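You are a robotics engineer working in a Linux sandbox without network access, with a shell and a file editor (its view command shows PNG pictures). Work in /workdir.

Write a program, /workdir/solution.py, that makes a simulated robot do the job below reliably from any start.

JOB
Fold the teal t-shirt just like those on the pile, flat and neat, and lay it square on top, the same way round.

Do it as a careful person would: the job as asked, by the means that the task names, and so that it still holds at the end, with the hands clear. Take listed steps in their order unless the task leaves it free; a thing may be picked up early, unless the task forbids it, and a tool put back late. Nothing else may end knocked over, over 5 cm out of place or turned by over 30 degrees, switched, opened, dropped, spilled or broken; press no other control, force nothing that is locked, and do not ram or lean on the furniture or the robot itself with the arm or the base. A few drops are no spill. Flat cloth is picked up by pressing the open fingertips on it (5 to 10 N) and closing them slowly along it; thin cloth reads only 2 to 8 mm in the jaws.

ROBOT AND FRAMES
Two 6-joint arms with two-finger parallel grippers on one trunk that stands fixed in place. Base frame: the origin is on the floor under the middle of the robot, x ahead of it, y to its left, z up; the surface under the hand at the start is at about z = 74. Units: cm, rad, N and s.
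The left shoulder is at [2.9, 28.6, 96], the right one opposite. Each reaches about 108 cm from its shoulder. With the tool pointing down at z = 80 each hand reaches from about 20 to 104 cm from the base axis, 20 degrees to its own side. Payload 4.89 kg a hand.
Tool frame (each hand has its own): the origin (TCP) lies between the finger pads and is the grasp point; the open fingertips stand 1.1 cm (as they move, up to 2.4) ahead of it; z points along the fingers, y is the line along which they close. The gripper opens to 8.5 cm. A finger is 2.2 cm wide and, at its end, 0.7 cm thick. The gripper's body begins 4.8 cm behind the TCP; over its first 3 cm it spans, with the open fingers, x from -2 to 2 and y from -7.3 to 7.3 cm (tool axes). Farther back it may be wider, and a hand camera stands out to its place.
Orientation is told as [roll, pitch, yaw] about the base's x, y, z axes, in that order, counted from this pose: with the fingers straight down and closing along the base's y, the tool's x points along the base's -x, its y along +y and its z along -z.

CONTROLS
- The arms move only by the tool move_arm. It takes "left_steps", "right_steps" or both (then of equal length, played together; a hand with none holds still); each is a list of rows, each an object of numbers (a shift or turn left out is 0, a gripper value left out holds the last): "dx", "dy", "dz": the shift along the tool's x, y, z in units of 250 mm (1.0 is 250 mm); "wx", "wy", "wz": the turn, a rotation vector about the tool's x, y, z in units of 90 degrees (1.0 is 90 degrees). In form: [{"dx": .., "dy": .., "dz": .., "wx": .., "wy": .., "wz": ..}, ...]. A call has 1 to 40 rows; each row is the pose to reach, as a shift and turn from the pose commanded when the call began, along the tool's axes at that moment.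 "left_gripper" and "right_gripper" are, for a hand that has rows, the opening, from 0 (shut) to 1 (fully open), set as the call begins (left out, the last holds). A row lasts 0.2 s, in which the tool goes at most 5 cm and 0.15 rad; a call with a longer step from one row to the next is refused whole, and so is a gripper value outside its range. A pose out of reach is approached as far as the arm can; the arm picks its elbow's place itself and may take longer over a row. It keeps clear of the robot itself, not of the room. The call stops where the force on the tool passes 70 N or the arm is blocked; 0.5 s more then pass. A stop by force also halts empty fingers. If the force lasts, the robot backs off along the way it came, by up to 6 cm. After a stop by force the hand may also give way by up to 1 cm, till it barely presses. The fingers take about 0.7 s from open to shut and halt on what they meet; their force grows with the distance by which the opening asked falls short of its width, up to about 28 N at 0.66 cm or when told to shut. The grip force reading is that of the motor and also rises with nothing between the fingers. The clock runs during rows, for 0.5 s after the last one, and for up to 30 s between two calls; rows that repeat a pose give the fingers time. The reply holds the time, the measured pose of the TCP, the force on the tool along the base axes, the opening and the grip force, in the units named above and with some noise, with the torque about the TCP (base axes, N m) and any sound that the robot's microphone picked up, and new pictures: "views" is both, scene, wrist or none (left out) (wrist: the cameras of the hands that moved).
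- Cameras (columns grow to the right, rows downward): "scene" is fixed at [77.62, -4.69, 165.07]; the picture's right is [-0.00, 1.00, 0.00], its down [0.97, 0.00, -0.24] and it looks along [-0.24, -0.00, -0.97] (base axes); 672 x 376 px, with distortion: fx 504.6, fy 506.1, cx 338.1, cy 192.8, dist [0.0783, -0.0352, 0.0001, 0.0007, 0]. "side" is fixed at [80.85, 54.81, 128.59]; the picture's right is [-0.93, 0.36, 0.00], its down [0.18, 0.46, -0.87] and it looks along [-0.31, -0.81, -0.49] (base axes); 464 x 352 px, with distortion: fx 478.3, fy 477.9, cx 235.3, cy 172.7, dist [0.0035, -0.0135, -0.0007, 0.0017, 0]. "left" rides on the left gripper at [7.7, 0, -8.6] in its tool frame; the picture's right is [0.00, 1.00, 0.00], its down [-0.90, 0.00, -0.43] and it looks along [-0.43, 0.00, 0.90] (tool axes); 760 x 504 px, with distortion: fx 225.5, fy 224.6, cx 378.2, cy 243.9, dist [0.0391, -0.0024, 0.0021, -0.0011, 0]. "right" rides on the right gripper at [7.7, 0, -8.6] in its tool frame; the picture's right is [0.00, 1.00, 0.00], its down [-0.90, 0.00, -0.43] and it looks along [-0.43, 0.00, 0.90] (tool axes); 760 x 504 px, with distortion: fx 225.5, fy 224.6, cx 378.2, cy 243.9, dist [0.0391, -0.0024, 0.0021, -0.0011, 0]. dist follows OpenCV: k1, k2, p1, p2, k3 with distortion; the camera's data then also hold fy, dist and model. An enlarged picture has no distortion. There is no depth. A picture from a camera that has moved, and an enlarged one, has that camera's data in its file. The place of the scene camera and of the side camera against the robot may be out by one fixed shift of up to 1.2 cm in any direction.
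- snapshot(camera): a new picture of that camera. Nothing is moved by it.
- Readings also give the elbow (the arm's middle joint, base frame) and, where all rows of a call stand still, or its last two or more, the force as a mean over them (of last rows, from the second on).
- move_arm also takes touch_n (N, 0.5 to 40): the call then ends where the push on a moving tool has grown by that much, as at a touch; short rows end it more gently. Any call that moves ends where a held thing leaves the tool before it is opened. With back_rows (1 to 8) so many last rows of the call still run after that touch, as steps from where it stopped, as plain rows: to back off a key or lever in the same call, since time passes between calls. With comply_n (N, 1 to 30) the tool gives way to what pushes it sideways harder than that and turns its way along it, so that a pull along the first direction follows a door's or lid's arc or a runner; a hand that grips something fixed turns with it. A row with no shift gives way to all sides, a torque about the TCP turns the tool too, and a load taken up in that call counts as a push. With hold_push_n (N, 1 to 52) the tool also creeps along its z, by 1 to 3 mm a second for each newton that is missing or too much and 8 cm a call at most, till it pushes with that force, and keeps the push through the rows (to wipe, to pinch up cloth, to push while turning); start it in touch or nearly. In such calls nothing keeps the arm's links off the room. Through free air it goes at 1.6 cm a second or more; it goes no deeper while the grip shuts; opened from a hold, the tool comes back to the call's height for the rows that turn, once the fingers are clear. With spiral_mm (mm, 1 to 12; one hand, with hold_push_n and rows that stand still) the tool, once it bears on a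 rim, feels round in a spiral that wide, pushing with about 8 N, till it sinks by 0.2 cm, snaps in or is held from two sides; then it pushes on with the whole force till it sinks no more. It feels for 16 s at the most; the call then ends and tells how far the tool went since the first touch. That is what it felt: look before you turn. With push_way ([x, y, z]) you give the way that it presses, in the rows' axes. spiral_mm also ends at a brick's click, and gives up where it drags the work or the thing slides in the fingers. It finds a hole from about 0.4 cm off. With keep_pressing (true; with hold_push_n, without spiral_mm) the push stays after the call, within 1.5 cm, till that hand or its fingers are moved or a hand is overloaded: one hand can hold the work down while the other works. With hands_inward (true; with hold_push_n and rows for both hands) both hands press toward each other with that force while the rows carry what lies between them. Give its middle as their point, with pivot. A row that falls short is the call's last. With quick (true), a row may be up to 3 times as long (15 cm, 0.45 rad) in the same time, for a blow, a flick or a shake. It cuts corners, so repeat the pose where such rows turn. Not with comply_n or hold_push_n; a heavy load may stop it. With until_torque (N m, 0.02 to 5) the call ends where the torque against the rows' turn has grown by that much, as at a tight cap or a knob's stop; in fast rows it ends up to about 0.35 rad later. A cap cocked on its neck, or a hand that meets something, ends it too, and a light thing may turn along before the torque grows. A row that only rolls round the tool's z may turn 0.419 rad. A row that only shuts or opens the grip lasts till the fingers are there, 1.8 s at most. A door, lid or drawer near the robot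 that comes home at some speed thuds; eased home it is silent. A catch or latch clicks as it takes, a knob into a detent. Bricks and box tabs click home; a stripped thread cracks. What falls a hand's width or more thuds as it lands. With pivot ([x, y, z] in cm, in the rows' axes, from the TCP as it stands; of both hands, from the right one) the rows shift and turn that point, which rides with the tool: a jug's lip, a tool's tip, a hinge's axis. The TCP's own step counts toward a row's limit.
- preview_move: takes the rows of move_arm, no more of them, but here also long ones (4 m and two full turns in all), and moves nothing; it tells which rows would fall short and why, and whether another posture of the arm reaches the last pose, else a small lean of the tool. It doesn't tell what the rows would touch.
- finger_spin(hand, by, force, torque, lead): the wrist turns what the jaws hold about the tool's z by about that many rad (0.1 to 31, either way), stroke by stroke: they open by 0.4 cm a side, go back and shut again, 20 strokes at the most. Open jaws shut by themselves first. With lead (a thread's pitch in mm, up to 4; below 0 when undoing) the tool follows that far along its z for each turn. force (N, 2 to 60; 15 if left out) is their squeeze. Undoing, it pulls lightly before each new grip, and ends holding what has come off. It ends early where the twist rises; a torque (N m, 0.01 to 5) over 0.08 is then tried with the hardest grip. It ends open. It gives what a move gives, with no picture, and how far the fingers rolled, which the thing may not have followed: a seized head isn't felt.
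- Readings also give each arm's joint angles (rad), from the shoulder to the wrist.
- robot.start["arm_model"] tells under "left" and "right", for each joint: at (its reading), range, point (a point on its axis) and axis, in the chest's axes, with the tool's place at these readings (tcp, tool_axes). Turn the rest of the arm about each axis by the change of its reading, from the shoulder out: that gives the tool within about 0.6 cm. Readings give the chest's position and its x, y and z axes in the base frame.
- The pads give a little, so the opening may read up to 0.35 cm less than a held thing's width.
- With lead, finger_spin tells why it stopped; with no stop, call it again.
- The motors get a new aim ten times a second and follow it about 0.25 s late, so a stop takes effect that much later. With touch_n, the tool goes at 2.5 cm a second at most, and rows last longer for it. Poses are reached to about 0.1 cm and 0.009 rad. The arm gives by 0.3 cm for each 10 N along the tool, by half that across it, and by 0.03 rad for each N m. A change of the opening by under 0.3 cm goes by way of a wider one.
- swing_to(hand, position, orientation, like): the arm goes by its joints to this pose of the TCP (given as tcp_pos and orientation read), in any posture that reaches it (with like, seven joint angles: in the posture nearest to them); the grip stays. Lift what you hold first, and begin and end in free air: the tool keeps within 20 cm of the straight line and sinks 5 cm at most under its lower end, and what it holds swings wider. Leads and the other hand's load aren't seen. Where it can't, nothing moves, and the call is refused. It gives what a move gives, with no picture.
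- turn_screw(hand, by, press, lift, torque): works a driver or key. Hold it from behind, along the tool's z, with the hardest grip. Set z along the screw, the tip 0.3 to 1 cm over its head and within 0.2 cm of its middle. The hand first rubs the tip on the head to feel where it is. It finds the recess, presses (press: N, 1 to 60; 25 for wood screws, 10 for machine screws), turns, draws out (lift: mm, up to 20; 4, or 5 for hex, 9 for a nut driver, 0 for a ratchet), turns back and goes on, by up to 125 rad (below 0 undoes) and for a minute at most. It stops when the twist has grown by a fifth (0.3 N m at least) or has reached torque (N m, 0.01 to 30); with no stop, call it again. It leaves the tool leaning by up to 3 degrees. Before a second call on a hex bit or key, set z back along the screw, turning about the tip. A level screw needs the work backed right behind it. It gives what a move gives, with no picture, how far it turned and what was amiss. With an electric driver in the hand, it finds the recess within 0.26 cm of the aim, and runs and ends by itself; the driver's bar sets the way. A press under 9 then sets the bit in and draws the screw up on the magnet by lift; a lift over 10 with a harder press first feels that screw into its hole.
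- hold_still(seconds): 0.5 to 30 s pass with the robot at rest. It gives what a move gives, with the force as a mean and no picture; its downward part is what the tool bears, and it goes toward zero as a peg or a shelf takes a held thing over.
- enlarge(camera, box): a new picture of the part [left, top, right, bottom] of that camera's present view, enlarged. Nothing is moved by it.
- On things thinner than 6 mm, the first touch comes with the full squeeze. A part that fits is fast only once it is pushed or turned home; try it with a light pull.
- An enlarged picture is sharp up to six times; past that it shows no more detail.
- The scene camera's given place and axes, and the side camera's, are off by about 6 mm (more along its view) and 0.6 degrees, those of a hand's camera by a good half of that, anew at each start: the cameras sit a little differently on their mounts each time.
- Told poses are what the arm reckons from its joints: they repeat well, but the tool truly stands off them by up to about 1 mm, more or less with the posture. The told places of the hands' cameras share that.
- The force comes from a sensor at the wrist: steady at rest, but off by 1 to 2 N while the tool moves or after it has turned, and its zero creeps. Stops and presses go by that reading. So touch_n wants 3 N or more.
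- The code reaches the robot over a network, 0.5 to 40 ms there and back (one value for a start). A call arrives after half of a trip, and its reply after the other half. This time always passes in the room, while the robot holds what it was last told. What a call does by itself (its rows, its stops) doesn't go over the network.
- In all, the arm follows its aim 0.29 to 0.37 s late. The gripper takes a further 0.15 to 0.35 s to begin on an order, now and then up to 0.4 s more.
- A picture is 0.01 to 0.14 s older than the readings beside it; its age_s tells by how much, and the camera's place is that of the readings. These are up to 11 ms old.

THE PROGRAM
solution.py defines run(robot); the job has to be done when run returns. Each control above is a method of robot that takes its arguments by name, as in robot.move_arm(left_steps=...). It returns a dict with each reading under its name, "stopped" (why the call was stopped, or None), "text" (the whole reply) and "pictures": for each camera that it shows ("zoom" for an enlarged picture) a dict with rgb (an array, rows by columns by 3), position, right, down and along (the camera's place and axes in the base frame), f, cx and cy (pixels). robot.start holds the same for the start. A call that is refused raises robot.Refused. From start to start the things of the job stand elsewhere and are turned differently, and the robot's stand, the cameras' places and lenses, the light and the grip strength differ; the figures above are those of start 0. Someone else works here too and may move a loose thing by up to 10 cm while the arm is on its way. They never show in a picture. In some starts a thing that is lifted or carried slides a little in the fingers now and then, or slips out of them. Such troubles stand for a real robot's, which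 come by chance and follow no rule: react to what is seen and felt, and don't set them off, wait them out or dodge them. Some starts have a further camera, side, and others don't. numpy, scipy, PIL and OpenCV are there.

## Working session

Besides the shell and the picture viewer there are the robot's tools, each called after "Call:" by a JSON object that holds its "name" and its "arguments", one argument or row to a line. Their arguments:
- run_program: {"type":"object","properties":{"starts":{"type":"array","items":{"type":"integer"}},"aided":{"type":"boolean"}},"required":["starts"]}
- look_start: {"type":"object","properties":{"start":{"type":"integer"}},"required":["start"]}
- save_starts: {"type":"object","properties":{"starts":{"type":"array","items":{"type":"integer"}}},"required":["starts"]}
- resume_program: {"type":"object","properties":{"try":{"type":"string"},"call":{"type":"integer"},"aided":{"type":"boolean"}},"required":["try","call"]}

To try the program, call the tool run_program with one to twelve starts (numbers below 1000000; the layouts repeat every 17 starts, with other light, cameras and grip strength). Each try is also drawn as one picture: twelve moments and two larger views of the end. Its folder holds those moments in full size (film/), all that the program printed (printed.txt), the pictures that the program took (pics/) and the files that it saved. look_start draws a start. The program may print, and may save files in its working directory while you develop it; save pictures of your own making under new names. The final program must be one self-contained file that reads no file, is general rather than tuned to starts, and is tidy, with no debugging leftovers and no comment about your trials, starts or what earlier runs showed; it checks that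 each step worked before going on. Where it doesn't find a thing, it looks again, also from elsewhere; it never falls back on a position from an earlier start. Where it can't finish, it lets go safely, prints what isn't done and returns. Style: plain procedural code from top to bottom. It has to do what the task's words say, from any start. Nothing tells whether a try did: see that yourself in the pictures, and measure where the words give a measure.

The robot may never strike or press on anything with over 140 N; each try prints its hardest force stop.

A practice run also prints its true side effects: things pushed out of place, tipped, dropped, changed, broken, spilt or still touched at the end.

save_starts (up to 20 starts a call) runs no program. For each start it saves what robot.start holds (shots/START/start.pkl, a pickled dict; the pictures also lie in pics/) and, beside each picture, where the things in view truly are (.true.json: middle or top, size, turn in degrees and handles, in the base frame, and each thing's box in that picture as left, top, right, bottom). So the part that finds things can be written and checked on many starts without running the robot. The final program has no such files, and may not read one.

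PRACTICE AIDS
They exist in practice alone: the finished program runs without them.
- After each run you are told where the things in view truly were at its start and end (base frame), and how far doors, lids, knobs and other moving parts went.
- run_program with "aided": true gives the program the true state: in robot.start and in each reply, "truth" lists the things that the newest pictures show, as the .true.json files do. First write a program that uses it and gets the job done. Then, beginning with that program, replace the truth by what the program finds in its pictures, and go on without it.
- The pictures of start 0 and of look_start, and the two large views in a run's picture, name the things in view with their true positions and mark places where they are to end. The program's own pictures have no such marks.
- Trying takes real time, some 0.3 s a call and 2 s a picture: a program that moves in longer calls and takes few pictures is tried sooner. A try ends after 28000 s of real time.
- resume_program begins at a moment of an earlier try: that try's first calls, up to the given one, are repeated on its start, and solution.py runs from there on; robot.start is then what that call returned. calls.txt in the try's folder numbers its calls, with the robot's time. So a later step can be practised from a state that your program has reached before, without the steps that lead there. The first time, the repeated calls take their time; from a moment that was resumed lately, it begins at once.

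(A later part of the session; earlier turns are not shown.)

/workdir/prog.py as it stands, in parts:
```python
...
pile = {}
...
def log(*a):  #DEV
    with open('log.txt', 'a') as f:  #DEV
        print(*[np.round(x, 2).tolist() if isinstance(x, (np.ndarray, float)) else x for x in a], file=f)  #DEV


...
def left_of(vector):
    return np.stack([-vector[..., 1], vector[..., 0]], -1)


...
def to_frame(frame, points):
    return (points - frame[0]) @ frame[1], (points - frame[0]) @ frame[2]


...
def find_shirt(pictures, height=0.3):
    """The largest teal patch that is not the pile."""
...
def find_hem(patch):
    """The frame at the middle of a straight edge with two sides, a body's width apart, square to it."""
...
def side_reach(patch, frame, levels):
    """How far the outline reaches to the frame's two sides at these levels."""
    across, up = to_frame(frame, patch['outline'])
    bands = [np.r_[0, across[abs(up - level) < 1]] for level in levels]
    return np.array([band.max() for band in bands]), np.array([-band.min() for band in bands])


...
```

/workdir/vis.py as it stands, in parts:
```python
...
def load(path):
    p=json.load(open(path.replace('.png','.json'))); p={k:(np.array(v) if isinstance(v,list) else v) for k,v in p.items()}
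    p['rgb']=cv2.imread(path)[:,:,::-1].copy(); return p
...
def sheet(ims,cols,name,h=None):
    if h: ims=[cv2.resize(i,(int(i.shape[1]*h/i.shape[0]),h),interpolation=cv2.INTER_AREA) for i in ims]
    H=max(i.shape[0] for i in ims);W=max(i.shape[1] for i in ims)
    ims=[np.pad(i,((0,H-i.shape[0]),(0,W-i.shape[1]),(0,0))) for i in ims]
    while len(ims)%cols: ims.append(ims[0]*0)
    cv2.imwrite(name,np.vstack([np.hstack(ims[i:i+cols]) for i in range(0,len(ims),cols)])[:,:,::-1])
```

View /workdir/tmp/a.png

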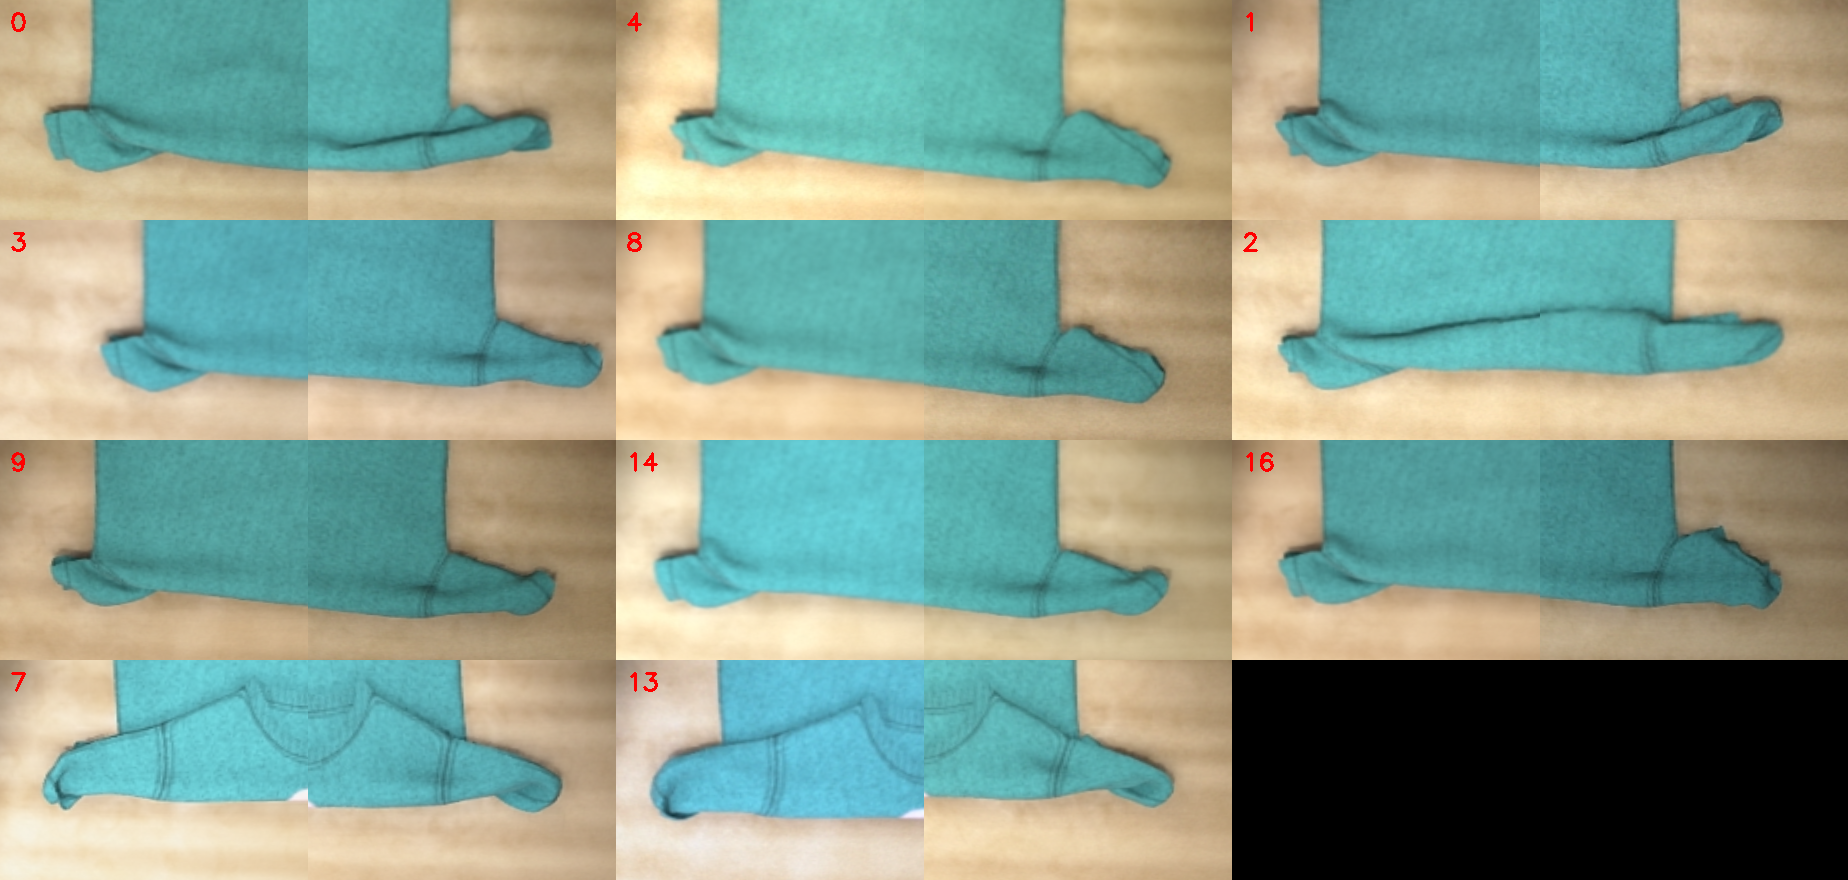

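```bash
cd /workdir && tail -22 runs/020_start1/log.txt | cut -c1-260; for s in 0 4 7 8 9 14 16; do echo == $s; grep -A4 -E "^sleeves" runs/020_start$s/log.txt | grep -v LOOK | sed -n 1,5p| cut -c1-220; done
```

```text
t=61.1  ('l', [40.02, 12.65, 120.29], [2.2, 0.0, -2.8], 0.32, 30.7) ('r', [40.06, -12.62, 120.31], [-2.5, 1.8, 0.9], 0.24, 30.7)
t=63.1 stopped in row 1 (left hand): the force on the tool changed by as much ('l', [40.0, 14.96, 120.32], [0.2, -3.1, -0.5], 0.32, 30.8) ('r', [39.99, -14.88, 120.38], [-0.2, 1.7, 0.4], 0.24, 30.7)
t=67.7  ('l', [71.27, 14.63, 77.0], [-0.9, -1.2, -0.1], 0.32, 31.1) ('r', [71.13, -14.64, 76.85], [-0.3, 1.6, 0.7], 0.24, 30.7)
t=69.2  ('l', [71.27, 14.65, 77.11], [-0.6, 0.6, 2.6], 3.52, 0.1) ('r', [71.16, -14.63, 76.95], [-0.6, 0.5, 3.2], 3.56, 0.1)
t=72.8  ('l', [51.98, 15.07, 116.42], [-1.3, 0.0, 1.5], 3.52, 0.0) ('r', [52.02, -15.02, 116.34], [1.7, -1.6, -1.8], 3.56, 0.0)
LOOK 72.8 [[[50.0, 0.7, 74.5], [[71.7, 16.6, 74.2], [71.5, -14.6, 74.6], [39.4, -17.9, 74.1], [41.5, 21.2, 74.1]], [30.8, 0.0, 74.2], 77.3, [[36.6, -18.4, 74.5], [71.0, -15.3, 74.9], [71.7, 16.6, 74.2], [36.1, 18.3, 74.7]]]] []
hem 0.37 [71.87, 0.28] [-1.0, 0.01] 1360.19
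flat 42.55 11.84 1.0 [16.41, 16.66, 16.92, 17.18] [15.65, 15.25, 14.99, 14.73] [19.93, 18.36] 1360.19 0.0
sleeves {'left': np.float64(21.17765338987225), 'right': np.float64(16.943893101314146)}
PINCH ('left', [41.2, 19.8], 0.06) ('right', [40.5, -19.0], 0.06)
t=76.2  ('l', [41.38, 19.97, 76.7], [-3.0, -1.2, 14.9], 3.12, 1.6) ('r', [40.52, -19.29, 76.64], [-0.4, -0.6, 12.8], 3.16, 1.9)
t=77.7  ('l', [41.46, 19.94, 76.78], [-1.0, -1.9, 17.2], 0.28, 30.5) ('r', [40.64, -19.24, 76.73], [2.2, 0.4, 13.9], 0.0, 25.4)
t=80.1  ('l', [41.46, 19.93, 76.83], [-1.3, 0.4, 1.4], 3.48, 0.0) ('r', [40.61, -19.23, 76.78], [2.4, -2.4, 0.3], 3.48, 0.0)
PINCH ('left', [40.2, 19.2], 0.06) ('right', [69.2, 15.0], 0.06)
t=83.8  ('l', [40.4, 19.47, 76.6], [-2.8, -1.3, 13.4], 3.04, 1.1) ('r', [69.22, 14.76, 76.5], [0.0, -1.4, 8.8], 3.08, 1.0)
t=85.6  ('l', [40.55, 18.06, 76.72], [-0.6, 2.6, 11.5], 0.32, 31.0) ('r', [69.4, 13.32, 76.6], [0.3, -1.5, 11.1], 0.36, 7.5)
t=89.5  ('l', [41.9, -3.84, 77.82], [-0.8, 0.4, 2.3], 0.28, 30.6) ('r', [70.02, 2.64, 76.96], [1.2, -1.3, -1.0], 0.36, 8.0)
t=91.0  ('l', [41.9, -3.84, 77.81], [-1.2, 0.8, 2.1], 3.0, 0.0) ('r', [70.04, 2.61, 77.1], [1.5, -0.8, 1.0], 3.08, 0.0)
t=94.1  ('l', [51.99, 15.1, 116.49], [-1.3, 0.1, 0.8], 3.48, 0.1) ('r', [51.97, -15.02, 116.35], [1.9, -1.7, -1.0], 3.48, 0.1)
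LOOK 94.1 [[[51.4, -1.6, 74.8], [[73.4, 2.7, 76.0], [71.5, -14.8, 74.7], [51.0, -9.3, 75.6], [43.9, -2.4, 76.9]], [31.3, -0.9, 74.5], 77.7, [[31.1, -6.6, 75.3], [70.9, -15.5, 75.0], [73.4, 7.5, 74.6], [31.7, 5.9, 75.2]]]] []
follow [1.03, -1.92, -5.06] 1.02
side [8.84, 8.72, 8.34, 7.97, 7.85, 7.56, 7.35, 6.88, 6.35, 5.89, 5.52, 5.14, 4.54, 4.15, 3.45, 2.84, 2.46, 2.09]
== 0
sleeves {'left': np.float64(19.088074457038726), 'right': np.float64(21.40660005995261)}
PINCH ('left', [43.5, 20.0], -0.03) ('right', [43.0, -21.0], -0.03)
t=108.5  ('l', [43.66, 20.08, 76.57], [-2.9, -4.1, 8.3], 3.07, 1.1) ('r', [42.82, -20.87, 76.51], [5.6, -0.3, 7.0], 3.05, 1.0)
t=110.0  ('l', [43.71, 20.03, 76.68], [-0.7, -6.3, 8.7], 0.31, 28.1) ('r', [42.9, -20.77, 76.6], [5.1, 2.8, 11.6], 0.29, 27.7)
t=111.2  ('l', [41.49, 19.9, 78.88], [-0.7, -4.0, -3.1], 0.31, 28.0) ('r', [39.84, -20.5, 79.01], [6.4, 0.1, -1.2], 0.29, 27.8)
== 4
sleeves {'left': np.float64(20.254611543512183), 'right': np.float64(17.57825119276203)}
PINCH ('left', [36.7, 17.3], 0.11) ('right', [44.3, -20.5], 0.11)
t=115.8  ('l', [36.76, 17.47, 76.63], [-3.8, 1.9, 17.5], 3.08, 1.4) ('r', [44.16, -20.57, 76.65], [-2.8, 1.2, 15.7], 3.08, 1.9)
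t=121.5  ('l', [36.77, 17.5, 76.72], [-0.9, 2.5, 19.2], 0.33, 11.4) ('r', [44.22, -20.54, 76.72], [-1.8, 0.3, 22.8], 0.23, 38.4)
t=122.5  ('l', [38.72, 17.45, 78.95], [-2.2, 2.8, 5.8], 0.29, 10.0) ('r', [42.59, -20.49, 78.9], [0.2, 0.0, 3.1], 0.23, 38.9)
== 7
sleeves {'left': np.float64(19.243018160772923), 'right': np.float64(19.78491178498102)}
PINCH ('left', [40.0, 19.8], 0.03) ('right', [41.5, -19.8], 0.03)
t=106.5  ('l', [39.85, 19.93, 76.57], [1.6, -2.3, 7.7], 3.04, 0.8) ('r', [41.49, -20.03, 76.54], [0.2, -3.0, 5.3], 3.08, 0.6)
t=107.9  ('l', [39.92, 19.88, 76.64], [2.2, -4.8, 7.0], 0.24, 24.0) ('r', [41.53, -19.96, 76.61], [-0.7, -1.3, 10.0], 0.24, 23.8)
t=109.0  ('l', [39.96, 19.61, 79.04], [1.8, -2.6, -1.0], 0.24, 24.3) ('r', [41.35, -19.71, 79.0], [1.2, -2.9, -2.2], 0.24, 23.6)
== 8
sleeves {'left': np.float64(21.597750190739035), 'right': np.float64(18.11846740162932)}
PINCH ('left', [39.5, 18.8], 0.08) ('right', [43.8, -21.3], 0.08)
t=97.0  ('l', [39.58, 18.8, 76.66], [-2.4, -1.2, 12.6], 3.08, 1.6) ('r', [43.82, -21.33, 76.59], [-2.3, 1.2, 12.3], 3.16, 2.3)
t=98.4  ('l', [39.61, 18.83, 76.78], [-0.4, -0.7, 13.6], 0.36, 20.6) ('r', [43.89, -21.29, 76.72], [0.7, 1.2, 17.1], 0.28, 20.8)
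t=99.5  ('l', [39.29, 18.56, 78.91], [0.4, 0.1, 0.9], 0.36, 20.6) ('r', [42.56, -21.26, 78.84], [0.5, -0.4, 0.5], 0.28, 20.6)
== 9
sleeves {'left': np.float64(19.801058386054006), 'right': np.float64(19.452728799450657)}
PINCH ('left', [40.7, 19.0], 0.0) ('right', [42.8, -20.8], 0.0)
t=98.3  ('l', [40.82, 19.25, 76.72], [-3.6, -1.1, 16.2], 3.14, 2.1) ('r', [42.87, -20.87, 76.6], [1.7, 4.0, 13.1], 3.04, 1.8)
t=99.8  ('l', [40.9, 19.27, 76.79], [-1.9, -0.6, 17.5], 0.29, 31.6) ('r', [42.92, -20.81, 76.69], [3.6, 6.2, 14.5], 0.26, 32.3)
t=100.9  ('l', [40.92, 19.04, 78.91], [-1.1, 0.7, 1.9], 0.29, 31.4) ('r', [41.06, -20.68, 78.9], [3.3, 2.9, 1.7], 0.26, 31.6)
== 14
sleeves {'left': np.float64(20.778750384601636), 'right': np.float64(18.17064893310261)}
PINCH ('left', [39.7, 19.8], 0.06) ('right', [40.0, -19.8], 0.06)
t=99.1  ('l', [39.76, 19.76, 76.59], [-5.2, 4.0, 11.3], 3.12, 1.2) ('r', [40.01, -19.86, 76.58], [-0.6, 0.5, 11.2], 3.04, 1.5)
t=100.5  ('l', [39.86, 19.69, 76.66], [-5.4, 2.7, 20.6], 0.2, 29.5) ('r', [40.01, -19.86, 76.67], [0.8, 1.4, 14.0], 0.28, 29.9)
t=102.3  ('l', [39.03, 19.46, 78.86], [-3.5, 4.7, -0.6], 0.2, 30.5) ('r', [41.2, -19.59, 78.93], [1.8, -0.9, 0.3], 0.24, 29.9)
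== 16
sleeves {'left': np.float64(20.268086175508298), 'right': np.float64(18.1722356876546)}
PINCH ('left', [40.0, 18.3], 0.06) ('right', [40.3, -20.8], 0.06)
t=78.6  ('l', [40.14, 18.31, 76.67], [-4.7, -5.5, 9.3], 3.04, 1.9) ('r', [40.4, -20.73, 76.62], [-3.7, -1.4, 14.9], 3.14, 1.9)
t=80.2  ('l', [40.21, 18.25, 76.7], [-3.4, -7.7, 11.6], 0.2, 36.3) ('r', [40.47, -20.72, 76.73], [-2.5, 0.0, 15.1], 0.33, 36.9)
t=81.2  ('l', [39.51, 18.02, 78.87], [-2.7, -5.0, -1.6], 0.2, 36.2) ('r', [41.86, -20.4, 78.92], [-2.1, -2.8, 1.2], 0.33, 36.6)
```

View /workdir/runs/020_start1/film.png

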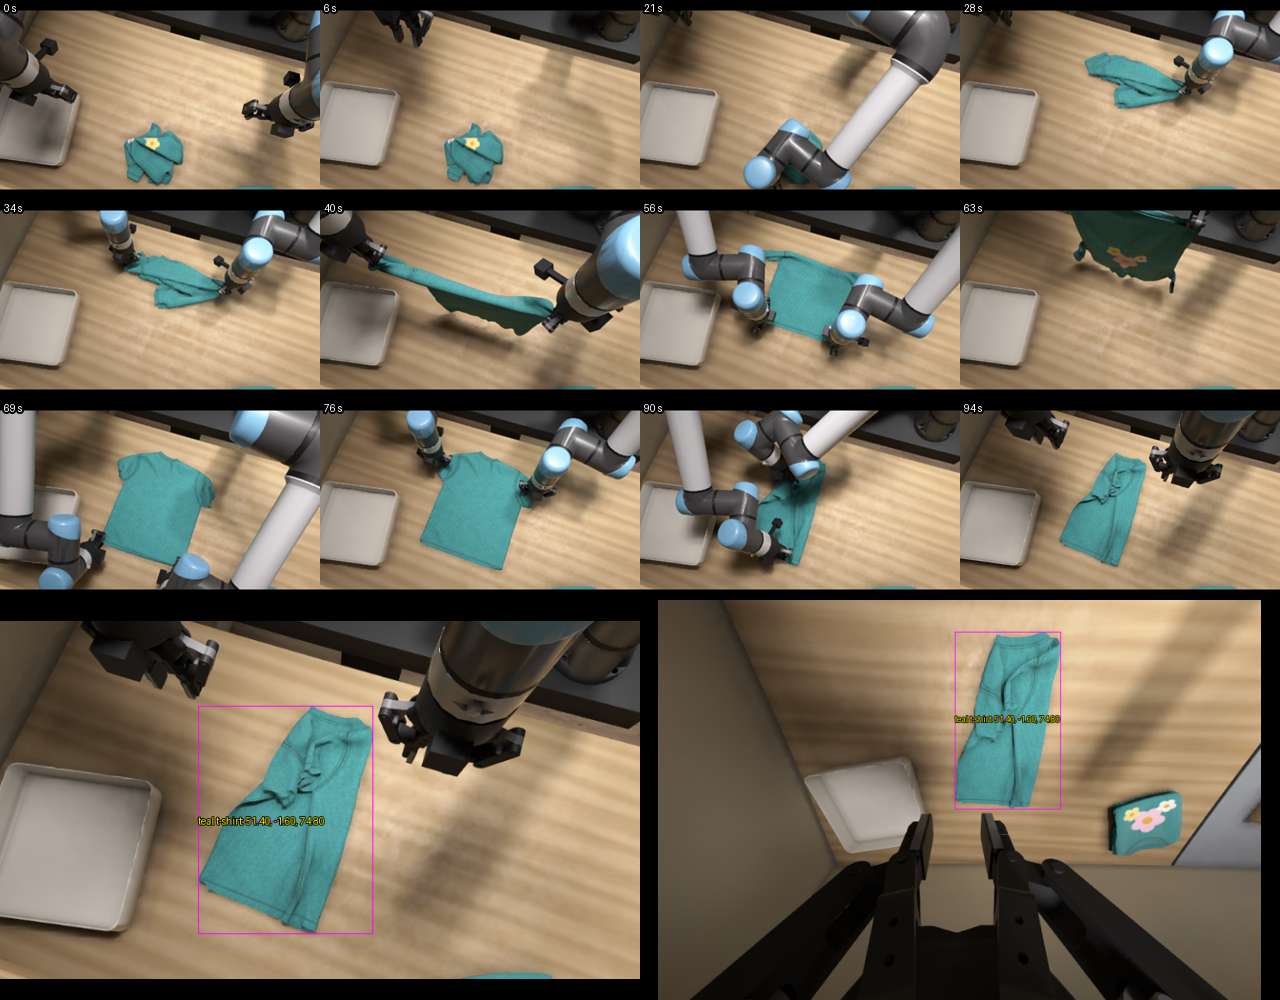

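```bash
cd /workdir && cat > tmp/ends.py <<'E'
import sys,glob,ast,numpy as np,re
def looks(d):
    out=[]
    for l in open(d+'/log.txt'):
        if l.startswith('LOOK'):
            t=l.split(' ',2); a=ast.literal_eval('['+t[2].replace('] [(','], [(').replace('] []','], []')+']'); out.append((float(t[1]),a[0][0] if a[0] else None,a[1]))
    return out
if __name__=='__main__':
  for d in sorted(glob.glob(f'runs/{sys.argv[1]}_*'),key=lambda s:int(s.split('start')[1])):
    L=looks(d); txt=open(d+'/log.txt').read()
    pk=re.findall(r'^packet (\S+) .* (\S+)$',txt,re.M)
    for t,s,p in L:
        if s and p and s[0][2]>78:
            (c,yaw)=max(p,key=lambda q:q[0][2]); u=np.array([np.cos(np.radians(yaw+90)),np.sin(np.radians(yaw+90))]); e=np.array([-u[1],u[0]])
            F=lambda q:np.round([(np.array(q[:2])-c[:2])@u,(np.array(q[:2])-c[:2])@e],1).tolist()
            print(d[5:],t,'pk',pk[-1:],'neck',F(s[2]),s[2][2],'corners',[F(q) for q in s[4]],'hem',[F(q) for q in s[1][:2]],'top',s[3],'pile',c[:2],yaw)
E
python3 tmp/ends.py 020; python3 tmp/ends.py 019; for s in 0 3 14 16; do echo == $s; grep -A16 -E "^packet" runs/020_start$s/log.txt | grep -v LOOK | cut -c1-200 | tail -11; done
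```

```text
020_start0 198.9 pk [('21.55', '18.87')] neck [12.4, 4.0] 76.6 corners [[-11.5, 9.6], [-10.3, -7.9], [12.0, -8.9], [11.4, 10.8]] hem [[5.9, 6.8], [4.2, -5.2]] top 81.6 pile [74.2, 35.6] -89.0
020_start3 163.7 pk [('22.35', '19.13')] neck [11.2, 1.4] 78.3 corners [[-11.7, -8.7], [10.9, -8.8], [8.8, 11.1], [-12.0, 8.7]] hem [[5.4, 5.8], [5.6, -4.3]] top 81.4 pile [72.0, 29.9] -121.0
020_start14 191.4 pk [('21.46', '19.37')] neck [9.6, -0.3] 78.3 corners [[-11.6, 9.2], [-11.9, -9.2], [8.4, -9.1], [8.6, 9.6]] hem [[7.0, 7.0], [6.3, -3.8]] top 81.2 pile [56.3, 49.5] -92.0
020_start16 178.2 pk [('21.99', '19.1')] neck [12.3, 0.6] 76.7 corners [[-9.1, 8.8], [-7.6, -9.5], [12.1, -8.2], [10.6, 10.3]] hem [[9.2, 5.6], [9.0, -3.6]] top 81.6 pile [64.6, 41.3] -67.0
020_start16 187.1 pk [('21.99', '19.1')] neck [12.1, 0.6] 76.6 corners [[-9.0, 8.6], [-7.4, -9.6], [12.2, -8.1], [10.6, 10.3]] hem [[9.3, 5.6], [9.1, -3.6]] top 81.6 pile [70.4, 44.6] -65.0
019_start5 160.3 pk [('23.24', '21.61')] neck [10.6, 1.2] 78.3 corners [[-11.8, 9.9], [-12.2, -10.0], [9.6, -7.6], [9.1, 11.0]] hem [[5.7, 7.5], [3.8, -7.5]] top 82.0 pile [68.2, 44.6] -87.0
== 0
t=170.0  ('l', [57.33, 15.92, 98.39], [-0.7, -4.1, -4.3], 3.55, 0.0) ('r', [57.32, -16.24, 98.46], [-4.6, 0.2, 1.5], 3.48, 0.0)
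t=171.9  ('l', [52.28, 10.07, 86.82], [-1.1, -4.1, -5.0], 4.44, 0.0) ('r', [51.55, -10.46, 86.86], [-1.7, -0.2, -1.0], 4.49, 0.1)
t=174.5  ('l', [46.78, 6.6, 77.78], [-1.0, -3.8, -4.9], 4.44, 0.4) ('r', [46.35, -6.57, 77.82], [-1.8, 0.0, -1.2], 4.49, 0.1)
t=177.0  ('l', [47.75, 7.13, 76.82], [-2.9, -7.7, 0.0], 0.77, 28.0) ('r', [47.3, -7.11, 76.85], [-3.6, 3.3, 3.9], 0.67, 27.6)
t=180.3  ('l', [35.6, 8.25, 102.44], [-0.5, -9.6, -5.8], 0.67, 28.2) ('r', [35.06, -7.47, 102.44], [-4.8, 7.0, -0.8], 0.65, 27.9)
t=184.7  ('l', [81.82, 43.49, 99.26], [1.0, -7.8, -3.7], 0.67, 27.5) ('r', [82.16, 27.87, 99.39], [-6.7, 6.7, 2.7], 0.65, 28.1)
t=188.0  ('l', [64.31, 43.19, 81.0], [2.5, -8.1, -1.3], 0.72, 27.7) ('r', [64.7, 27.54, 81.04], [-5.9, 5.3, 1.0], 0.65, 27.1)
t=190.1  ('l', [64.3, 43.22, 81.02], [1.7, -1.5, -3.5], 2.47, 0.1) ('r', [64.72, 27.52, 81.0], [-6.6, -0.2, 1.3], 2.52, 0.0)
t=191.9  ('l', [60.03, 45.29, 90.02], [0.6, -2.2, -5.5], 2.47, 0.1) ('r', [60.53, 25.19, 90.21], [-6.0, -0.8, 0.2], 2.52, 0.1)
t=195.7  ('r', [44.84, -36.14, 104.31], [-0.3, 0.0, -0.3], 3.53, 0.1)
t=198.9  ('l', [77.1, 35.5, 110.47], [-0.1, -0.1, -0.4], 3.48, 0.2)
== 3
t=135.5  ('l', [60.0, 10.36, 98.35], [0.9, -0.9, -2.2], 3.54, 0.0) ('r', [59.97, -21.55, 98.48], [0.6, -0.8, 1.1], 3.54, 0.1)
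t=137.2  ('l', [54.19, 4.74, 86.76], [-0.4, -0.7, -1.1], 4.39, 0.0) ('r', [54.94, -15.72, 86.79], [0.4, 0.5, 1.1], 4.39, 0.1)
t=139.6  ('l', [48.97, 0.94, 77.63], [-0.4, -0.3, -2.1], 4.39, 0.1) ('r', [49.38, -12.28, 77.72], [0.7, 0.4, 1.4], 4.39, 0.1)
t=142.6  ('l', [49.93, 1.61, 76.77], [-2.1, -2.3, 4.6], 0.82, 23.4) ('r', [50.39, -12.89, 76.81], [-0.7, 2.6, 6.7], 0.71, 35.9)
t=145.9  ('l', [37.66, 1.94, 102.92], [0.7, -1.8, -2.4], 0.75, 22.2) ('r', [38.24, -13.98, 103.05], [1.9, 2.3, 0.8], 0.68, 35.7)
t=150.3  ('l', [82.96, 32.57, 99.81], [-0.6, -1.5, -3.2], 0.71, 21.9) ('r', [74.72, 18.92, 99.78], [1.7, 0.8, 0.1], 0.68, 35.5)
t=153.7  ('l', [67.36, 42.03, 80.95], [0.2, -2.7, 1.2], 0.75, 22.8) ('r', [59.15, 28.34, 80.83], [3.7, 0.6, 4.0], 0.68, 35.5)
t=155.3  ('l', [67.36, 41.99, 80.92], [-0.7, 0.5, -1.9], 2.48, 0.1) ('r', [59.09, 28.27, 80.78], [1.2, -0.5, 3.7], 2.48, 0.0)
t=157.8  ('l', [64.8, 45.92, 90.01], [-0.1, 0.1, -1.9], 2.48, 0.1) ('r', [54.5, 28.7, 89.8], [1.5, 0.0, 1.0], 2.48, 0.1)
t=161.3  ('r', [44.94, -36.04, 104.41], [-0.1, 0.7, 0.5], 3.47, 0.1)
t=163.7  ('l', [74.76, 29.96, 110.43], [-0.4, -0.1, -0.7], 3.47, 0.0)
== 14
t=160.9  ('l', [58.46, 16.1, 98.44], [-4.1, 5.7, -0.5], 3.52, 0.1) ('r', [58.48, -15.96, 98.37], [-1.4, 0.8, -0.2], 3.48, 0.0)
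t=162.7  ('l', [52.41, 10.83, 86.92], [-4.7, 3.7, -2.1], 4.44, 0.0) ('r', [53.71, -10.26, 86.81], [-0.6, 1.3, -0.1], 4.36, 0.0)
t=165.1  ('l', [47.28, 6.73, 77.79], [-4.6, 4.2, -1.9], 4.44, 0.7) ('r', [48.16, -7.06, 77.72], [0.1, 1.1, -0.6], 4.4, 0.1)
t=167.7  ('l', [48.18, 7.47, 76.82], [-5.8, 2.5, 2.1], 0.76, 29.6) ('r', [49.12, -7.64, 76.81], [-2.1, 1.7, 7.3], 0.76, 30.0)
t=171.1  ('l', [35.98, 7.4, 101.96], [-2.9, 2.7, -2.0], 0.68, 30.1) ('r', [37.04, -9.18, 101.89], [-2.1, 2.1, -2.1], 0.68, 30.1)
t=176.3  ('l', [64.39, 59.08, 98.78], [-0.1, 3.8, 0.4], 0.64, 30.1) ('r', [64.28, 42.56, 98.53], [-2.4, 1.5, -1.4], 0.68, 29.7)
t=179.5  ('l', [46.96, 59.13, 80.54], [1.6, 3.2, 5.2], 0.68, 30.0) ('r', [46.86, 42.42, 80.54], [1.0, 2.6, 3.5], 0.68, 29.9)
t=181.2  ('l', [46.93, 59.12, 80.58], [-2.0, 4.1, 2.7], 2.44, 0.0) ('r', [46.84, 42.44, 80.54], [-2.7, 1.0, 1.8], 2.48, 0.0)
t=182.8  ('l', [42.74, 61.08, 89.54], [-2.4, 4.0, -1.7], 2.48, 0.0) ('r', [42.6, 40.29, 89.29], [-1.8, 0.9, -0.9], 2.48, 0.0)
t=187.6  ('r', [45.01, -35.95, 104.44], [-0.3, 0.2, 0.5], 3.48, 0.0)
t=191.4  ('l', [59.61, 50.94, 110.37], [0.0, -0.1, 0.1], 3.48, 0.1)
== 16
t=135.6  ('l', [74.55, 37.7, 107.36], [0.3, 0.3, -0.2], 3.46, 0.1)
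PILE [71.55, 44.66] -66.79 18.42 22.2 3.34 [-0.21, -4.75]
t=137.7  ('l', [85.18, 50.76, 85.43], [-1.4, -0.9, -0.3], 3.46, 0.0)
t=139.4  ('l', [85.21, 50.71, 77.17], [-0.8, -1.0, -0.7], 8.51, 0.1)
t=141.8  ('l', [77.56, 47.48, 77.21], [-1.7, -1.2, 0.3], 8.51, 0.2)
t=144.0  ('l', [67.81, 48.87, 107.36], [0.1, 0.6, -0.8], 3.53, 0.1)
t=145.4  ('l', [67.83, 34.81, 107.35], [-0.1, 0.2, -0.2], 3.53, 0.0)
PILE [67.1, 42.66] -65.53 18.36 27.49 3.46 [0.0, -7.35]
t=149.3  ('l', [59.76, 14.21, 98.37], [-3.4, -5.3, -2.3], 3.53, 0.1) ('r', [59.68, -17.87, 98.39], [1.7, 2.1, -0.3], 3.56, 0.1)
t=151.2  ('l', [53.34, 8.8, 86.67], [-0.8, -5.9, -2.1], 4.46, 0.2) ('r', [55.28, -11.96, 86.78], [-0.3, 2.9, 0.4], 4.46, 0.1)
t=153.6  ('l', [48.31, 4.57, 77.72], [-1.3, -6.0, -2.1], 4.46, 0.3) ('r', [49.56, -8.86, 77.75], [-0.5, 2.1, 1.3], 4.46, 0.0)
```

```bash
cd /workdir && python3 - <<'E'
import glob,cv2
from vis import *
ims=[]
for s in (0,3,14,16):
    fs=sorted(glob.glob(f'runs/020_start{s}/film/*.png'))
    print([f.split('/')[-1] for f in fs])
    ims+=[cv2.imread(f)[:,:,::-1].copy() for f in fs[-3:]]
sheet(ims,3,'tmp/a.png',h=330)
E
```

```text
['00_0s.png', '01_12s.png', '02_34s.png', '03_48s.png', '04_69s.png', '05_83s.png', '06_101s.png', '07_114s.png', '08_136s.png', '09_152s.png', '10_185s.png', '11_199s.png']
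['00_0s.png', '01_12s.png', '02_27s.png', '03_40s.png', '04_56s.png', '05_69s.png', '06_89s.png', '07_102s.png', '08_117s.png', '09_132s.png', '10_150s.png', '11_164s.png']
['00_0s.png', '01_11s.png', '02_30s.png', '03_42s.png', '04_58s.png', '05_79s.png', '06_92s.png', '07_114s.png', '08_127s.png', '09_148s.png', '10_176s.png', '11_191s.png']
['00_0s.png', '01_12s.png', '02_38s.png', '03_50s.png', '04_64s.png', '05_81s.png', '06_93s.png', '07_111s.png', '08_126s.png', '09_142s.png', '10_169s.png', '11_187s.png']
```

View /workdir/tmp/a.png

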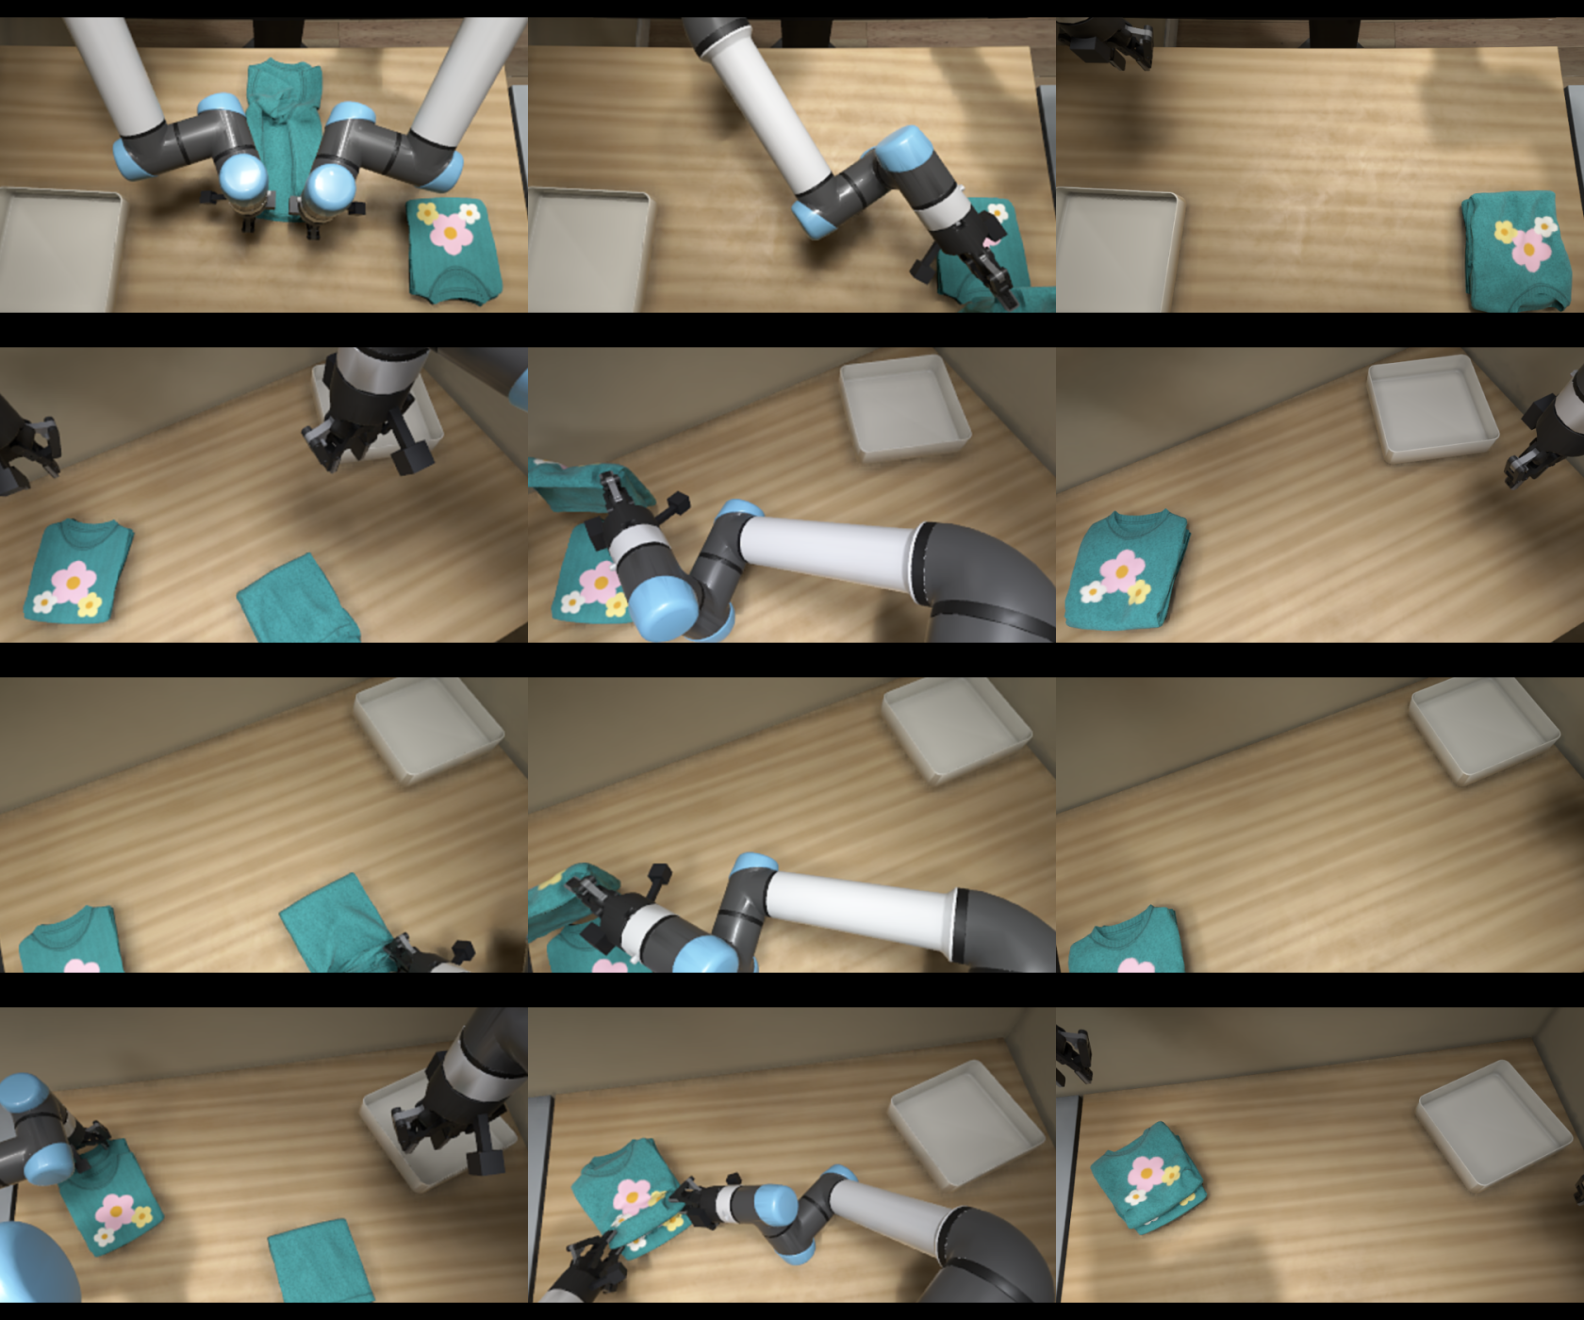

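```bash
cd /workdir && cat > tmp/axis.py <<'E'
import sys,glob,os,json,numpy as np
sys.path.insert(0,'/workdir'); sys.path.insert(0,'/workdir/tmp')
import prog as P, vis, story, fake2
from ends import looks
P.log=lambda *a:None
def setpile(k):
    x,y,a=fake2.PILES[k%17]; u=np.array([np.cos(np.radians(a+90)),np.sin(np.radians(a+90))]); c=np.array([x,y])
    P.pile.update(frame=(c,P.left_of(u),u),width=18.4,length=22.2,height=4.2,flowers=c-4.6*u)
def truth(f):
    t=f.replace('.png','.true.json')
    return json.load(open(t)) if os.path.exists(t) else None
def states(run):
  for d in sorted(glob.glob(f'runs/{run}_*'),key=lambda s:int(s.split('start')[1])):
    k=int(d.split('start')[1]); setpile(k)
    ns=sorted({os.path.basename(f)[:3] for f in glob.glob(d+'/pics/*_left.png')+glob.glob(d+'/pics/*_right.png')})[1:]
    L=looks(d)
    assert len(L)==len(ns),(d,len(L),len(ns))
    for n,l in zip(ns,L):
        fs=[f'{d}/pics/{n}_{h}.png' for h in ('left','right')]
        if not all(map(os.path.exists,fs)): continue
        yield k,n,[vis.load(f) for f in fs],l[1]
if __name__=='__main__':
  for k,n,ps,t in states(sys.argv[1]):
    s=P.find_shirt(ps)
    if s is None or s['area']<1200: continue
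    hem=P.find_hem(s)
    if not hem: continue
    lv=np.arange(3,20,2.); l,r=P.side_reach(s,hem,lv); c=np.polyfit(lv,(l-r)/2,1)
    a,u=P.to_frame(hem,np.array(t[2][:2])); A,U=P.to_frame(hem,s['outline'])
    hm=P.to_frame(hem,np.mean(t[1][:2],0)[:2])
    col=A[U>U.max()-1.5]; l2,r2=P.side_reach(s,hem,[37.5,38.5])
    print(k,n,'true hem mid %.1f %.1f'%(hm[0]-c[1],hm[1]),'neck off %.1f at %.1f'%(a-np.polyval(c,u)-(hm[0]-c[1]),u),'slope %.3f'%c[0],'collar est %.1f'%((col.max()+col.min())/2-np.polyval(c,41)),'sh',((l2-r2)/2-np.polyval(c,38)).round(1),(l2+r2).round(),'len %.1f'%U.max(),'area %d'%s['area'],'top',t[3])
E
python3 tmp/axis.py 020
```

```text
0 038 true hem mid 0.6 -0.1 neck off -1.4 at 38.0 slope -0.025 collar est 0.5 sh [1.  0.9] [36. 31.] len 39.7 area 1325 top 77.2
0 050 true hem mid 0.9 -0.6 neck off -1.7 at 40.8 slope 0.001 collar est 0.3 sh [ 0.  -0.2] [36. 32.] len 41.6 area 1393 top 76.8
0 059 true hem mid 0.7 0.2 neck off -2.1 at 39.1 slope 0.015 collar est -2.5 sh [0.8 0. ] [30. 24.] len 40.3 area 1347 top 76.6
1 036 true hem mid 0.7 0.3 neck off -1.3 at 41.1 slope -0.004 collar est -3.1 sh [-0.3 -0.1] [35. 32.] len 42.5 area 1360 top 77.3
2 036 true hem mid 0.8 0.6 neck off -1.3 at 40.7 slope 0.024 collar est -0.7 sh [-0.4 -0.4] [36. 34.] len 41.3 area 1362 top 77.2
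2 046 true hem mid 1.0 0.6 neck off -1.7 at 38.3 slope 0.004 collar est -5.9 sh [-0.4 -0.5] [37. 34.] len 40.6 area 1347 top 77.3
3 036 true hem mid 0.5 -0.3 neck off -1.4 at 40.5 slope 0.014 collar est -2.9 sh [-0.4 -0.7] [34. 31.] len 41.7 area 1342 top 77.0
3 045 true hem mid 0.4 0.0 neck off -1.6 at 39.2 slope -0.000 collar est -0.8 sh [ 0.3 -0.4] [27. 22.] len 40.7 area 1348 top 76.7
4 039 true hem mid 0.6 0.4 neck off -1.0 at 38.4 slope -0.054 collar est 1.4 sh [0.7 1.3] [35. 32.] len 39.5 area 1281 top 77.3
4 052 true hem mid 1.0 0.4 neck off -0.6 at 40.7 slope -0.012 collar est -3.2 sh [-0.2 -0.2] [36. 32.] len 41.8 area 1344 top 76.4
4 061 true hem mid 0.9 0.2 neck off 1.7 at 37.0 slope -0.042 collar est 1.8 sh [1.7 1.9] [17. 12.] len 38.0 area 1222 top 77.4
7 053 true hem mid 0.2 1.4 neck off -0.4 at 40.7 slope -0.020 collar est -0.6 sh [-0.9 -1.4] [31. 26.] len 41.5 area 1323 top 77.4
7 062 true hem mid 0.1 1.5 neck off -0.5 at 39.3 slope 0.020 collar est -0.4 sh [-0.4 -0.4] [25. 20.] len 40.4 area 1315 top 76.7
7 071 true hem mid 0.1 0.9 neck off -0.5 at 37.9 slope -0.034 collar est -1.1 sh [-1.4 -1.2] [19. 15.] len 38.9 area 1281 top 76.7
8 036 true hem mid 0.3 0.5 neck off -1.0 at 40.3 slope -0.013 collar est -4.3 sh [-0.1 -0.4] [35. 30.] len 40.7 area 1325 top 76.9
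8 046 true hem mid 0.4 -0.3 neck off -1.3 at 40.8 slope -0.002 collar est -3.9 sh [-0.1 -0.4] [35. 30.] len 41.7 area 1347 top 77.2
8 055 true hem mid -0.0 0.3 neck off 2.5 at 37.9 slope -0.051 collar est 1.3 sh [0.3 0.6] [20. 16.] len 39.4 area 1261 top 76.7
9 037 true hem mid 0.7 0.4 neck off -1.7 at 40.8 slope 0.000 collar est -1.1 sh [ 0.2 -0.1] [38. 34.] len 41.3 area 1393 top 77.1
9 048 true hem mid 1.0 -0.0 neck off -1.9 at 40.8 slope -0.020 collar est -2.0 sh [0.2 0.2] [36. 33.] len 41.6 area 1366 top 76.9
9 057 true hem mid 0.9 0.1 neck off 0.2 at 37.8 slope -0.036 collar est 1.2 sh [1.1 1.3] [21. 16.] len 39.3 area 1303 top 76.8
10 052 true hem mid -0.5 0.4 neck off -0.7 at 36.9 slope 0.001 collar est 5.4 sh [-0.1  0.4] [36. 31.] len 41.2 area 1301 top 78.1
10 061 true hem mid -0.7 0.9 neck off -0.7 at 39.4 slope 0.005 collar est -1.0 sh [-0.4 -0.5] [35. 31.] len 40.0 area 1292 top 77.8
13 056 true hem mid 0.8 0.6 neck off -2.4 at 38.4 slope -0.005 collar est -5.2 sh [-1.  -0.9] [34. 27.] len 39.9 area 1317 top 76.9
14 037 true hem mid 0.4 -0.2 neck off -2.4 at 39.8 slope 0.005 collar est -5.1 sh [-0.4 -0.4] [35. 33.] len 41.4 area 1328 top 77.4
14 047 true hem mid 0.2 -0.4 neck off -1.2 at 40.5 slope 0.005 collar est -2.1 sh [-0.3 -0.8] [34. 31.] len 41.6 area 1324 top 77.0
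14 056 true hem mid 0.2 0.0 neck off -0.8 at 39.2 slope -0.007 collar est -0.3 sh [-0.3 -0.3] [27. 22.] len 40.8 area 1350 top 76.5
16 036 true hem mid 0.4 0.3 neck off -1.8 at 40.9 slope 0.014 collar est -2.6 sh [-0.4 -0.5] [34. 32.] len 41.7 area 1341 top 77.1
16 045 true hem mid 0.2 0.0 neck off -0.2 at 39.4 slope -0.028 collar est -0.1 sh [-0.5 -0.2] [27. 22.] len 40.6 area 1346 top 76.8
```

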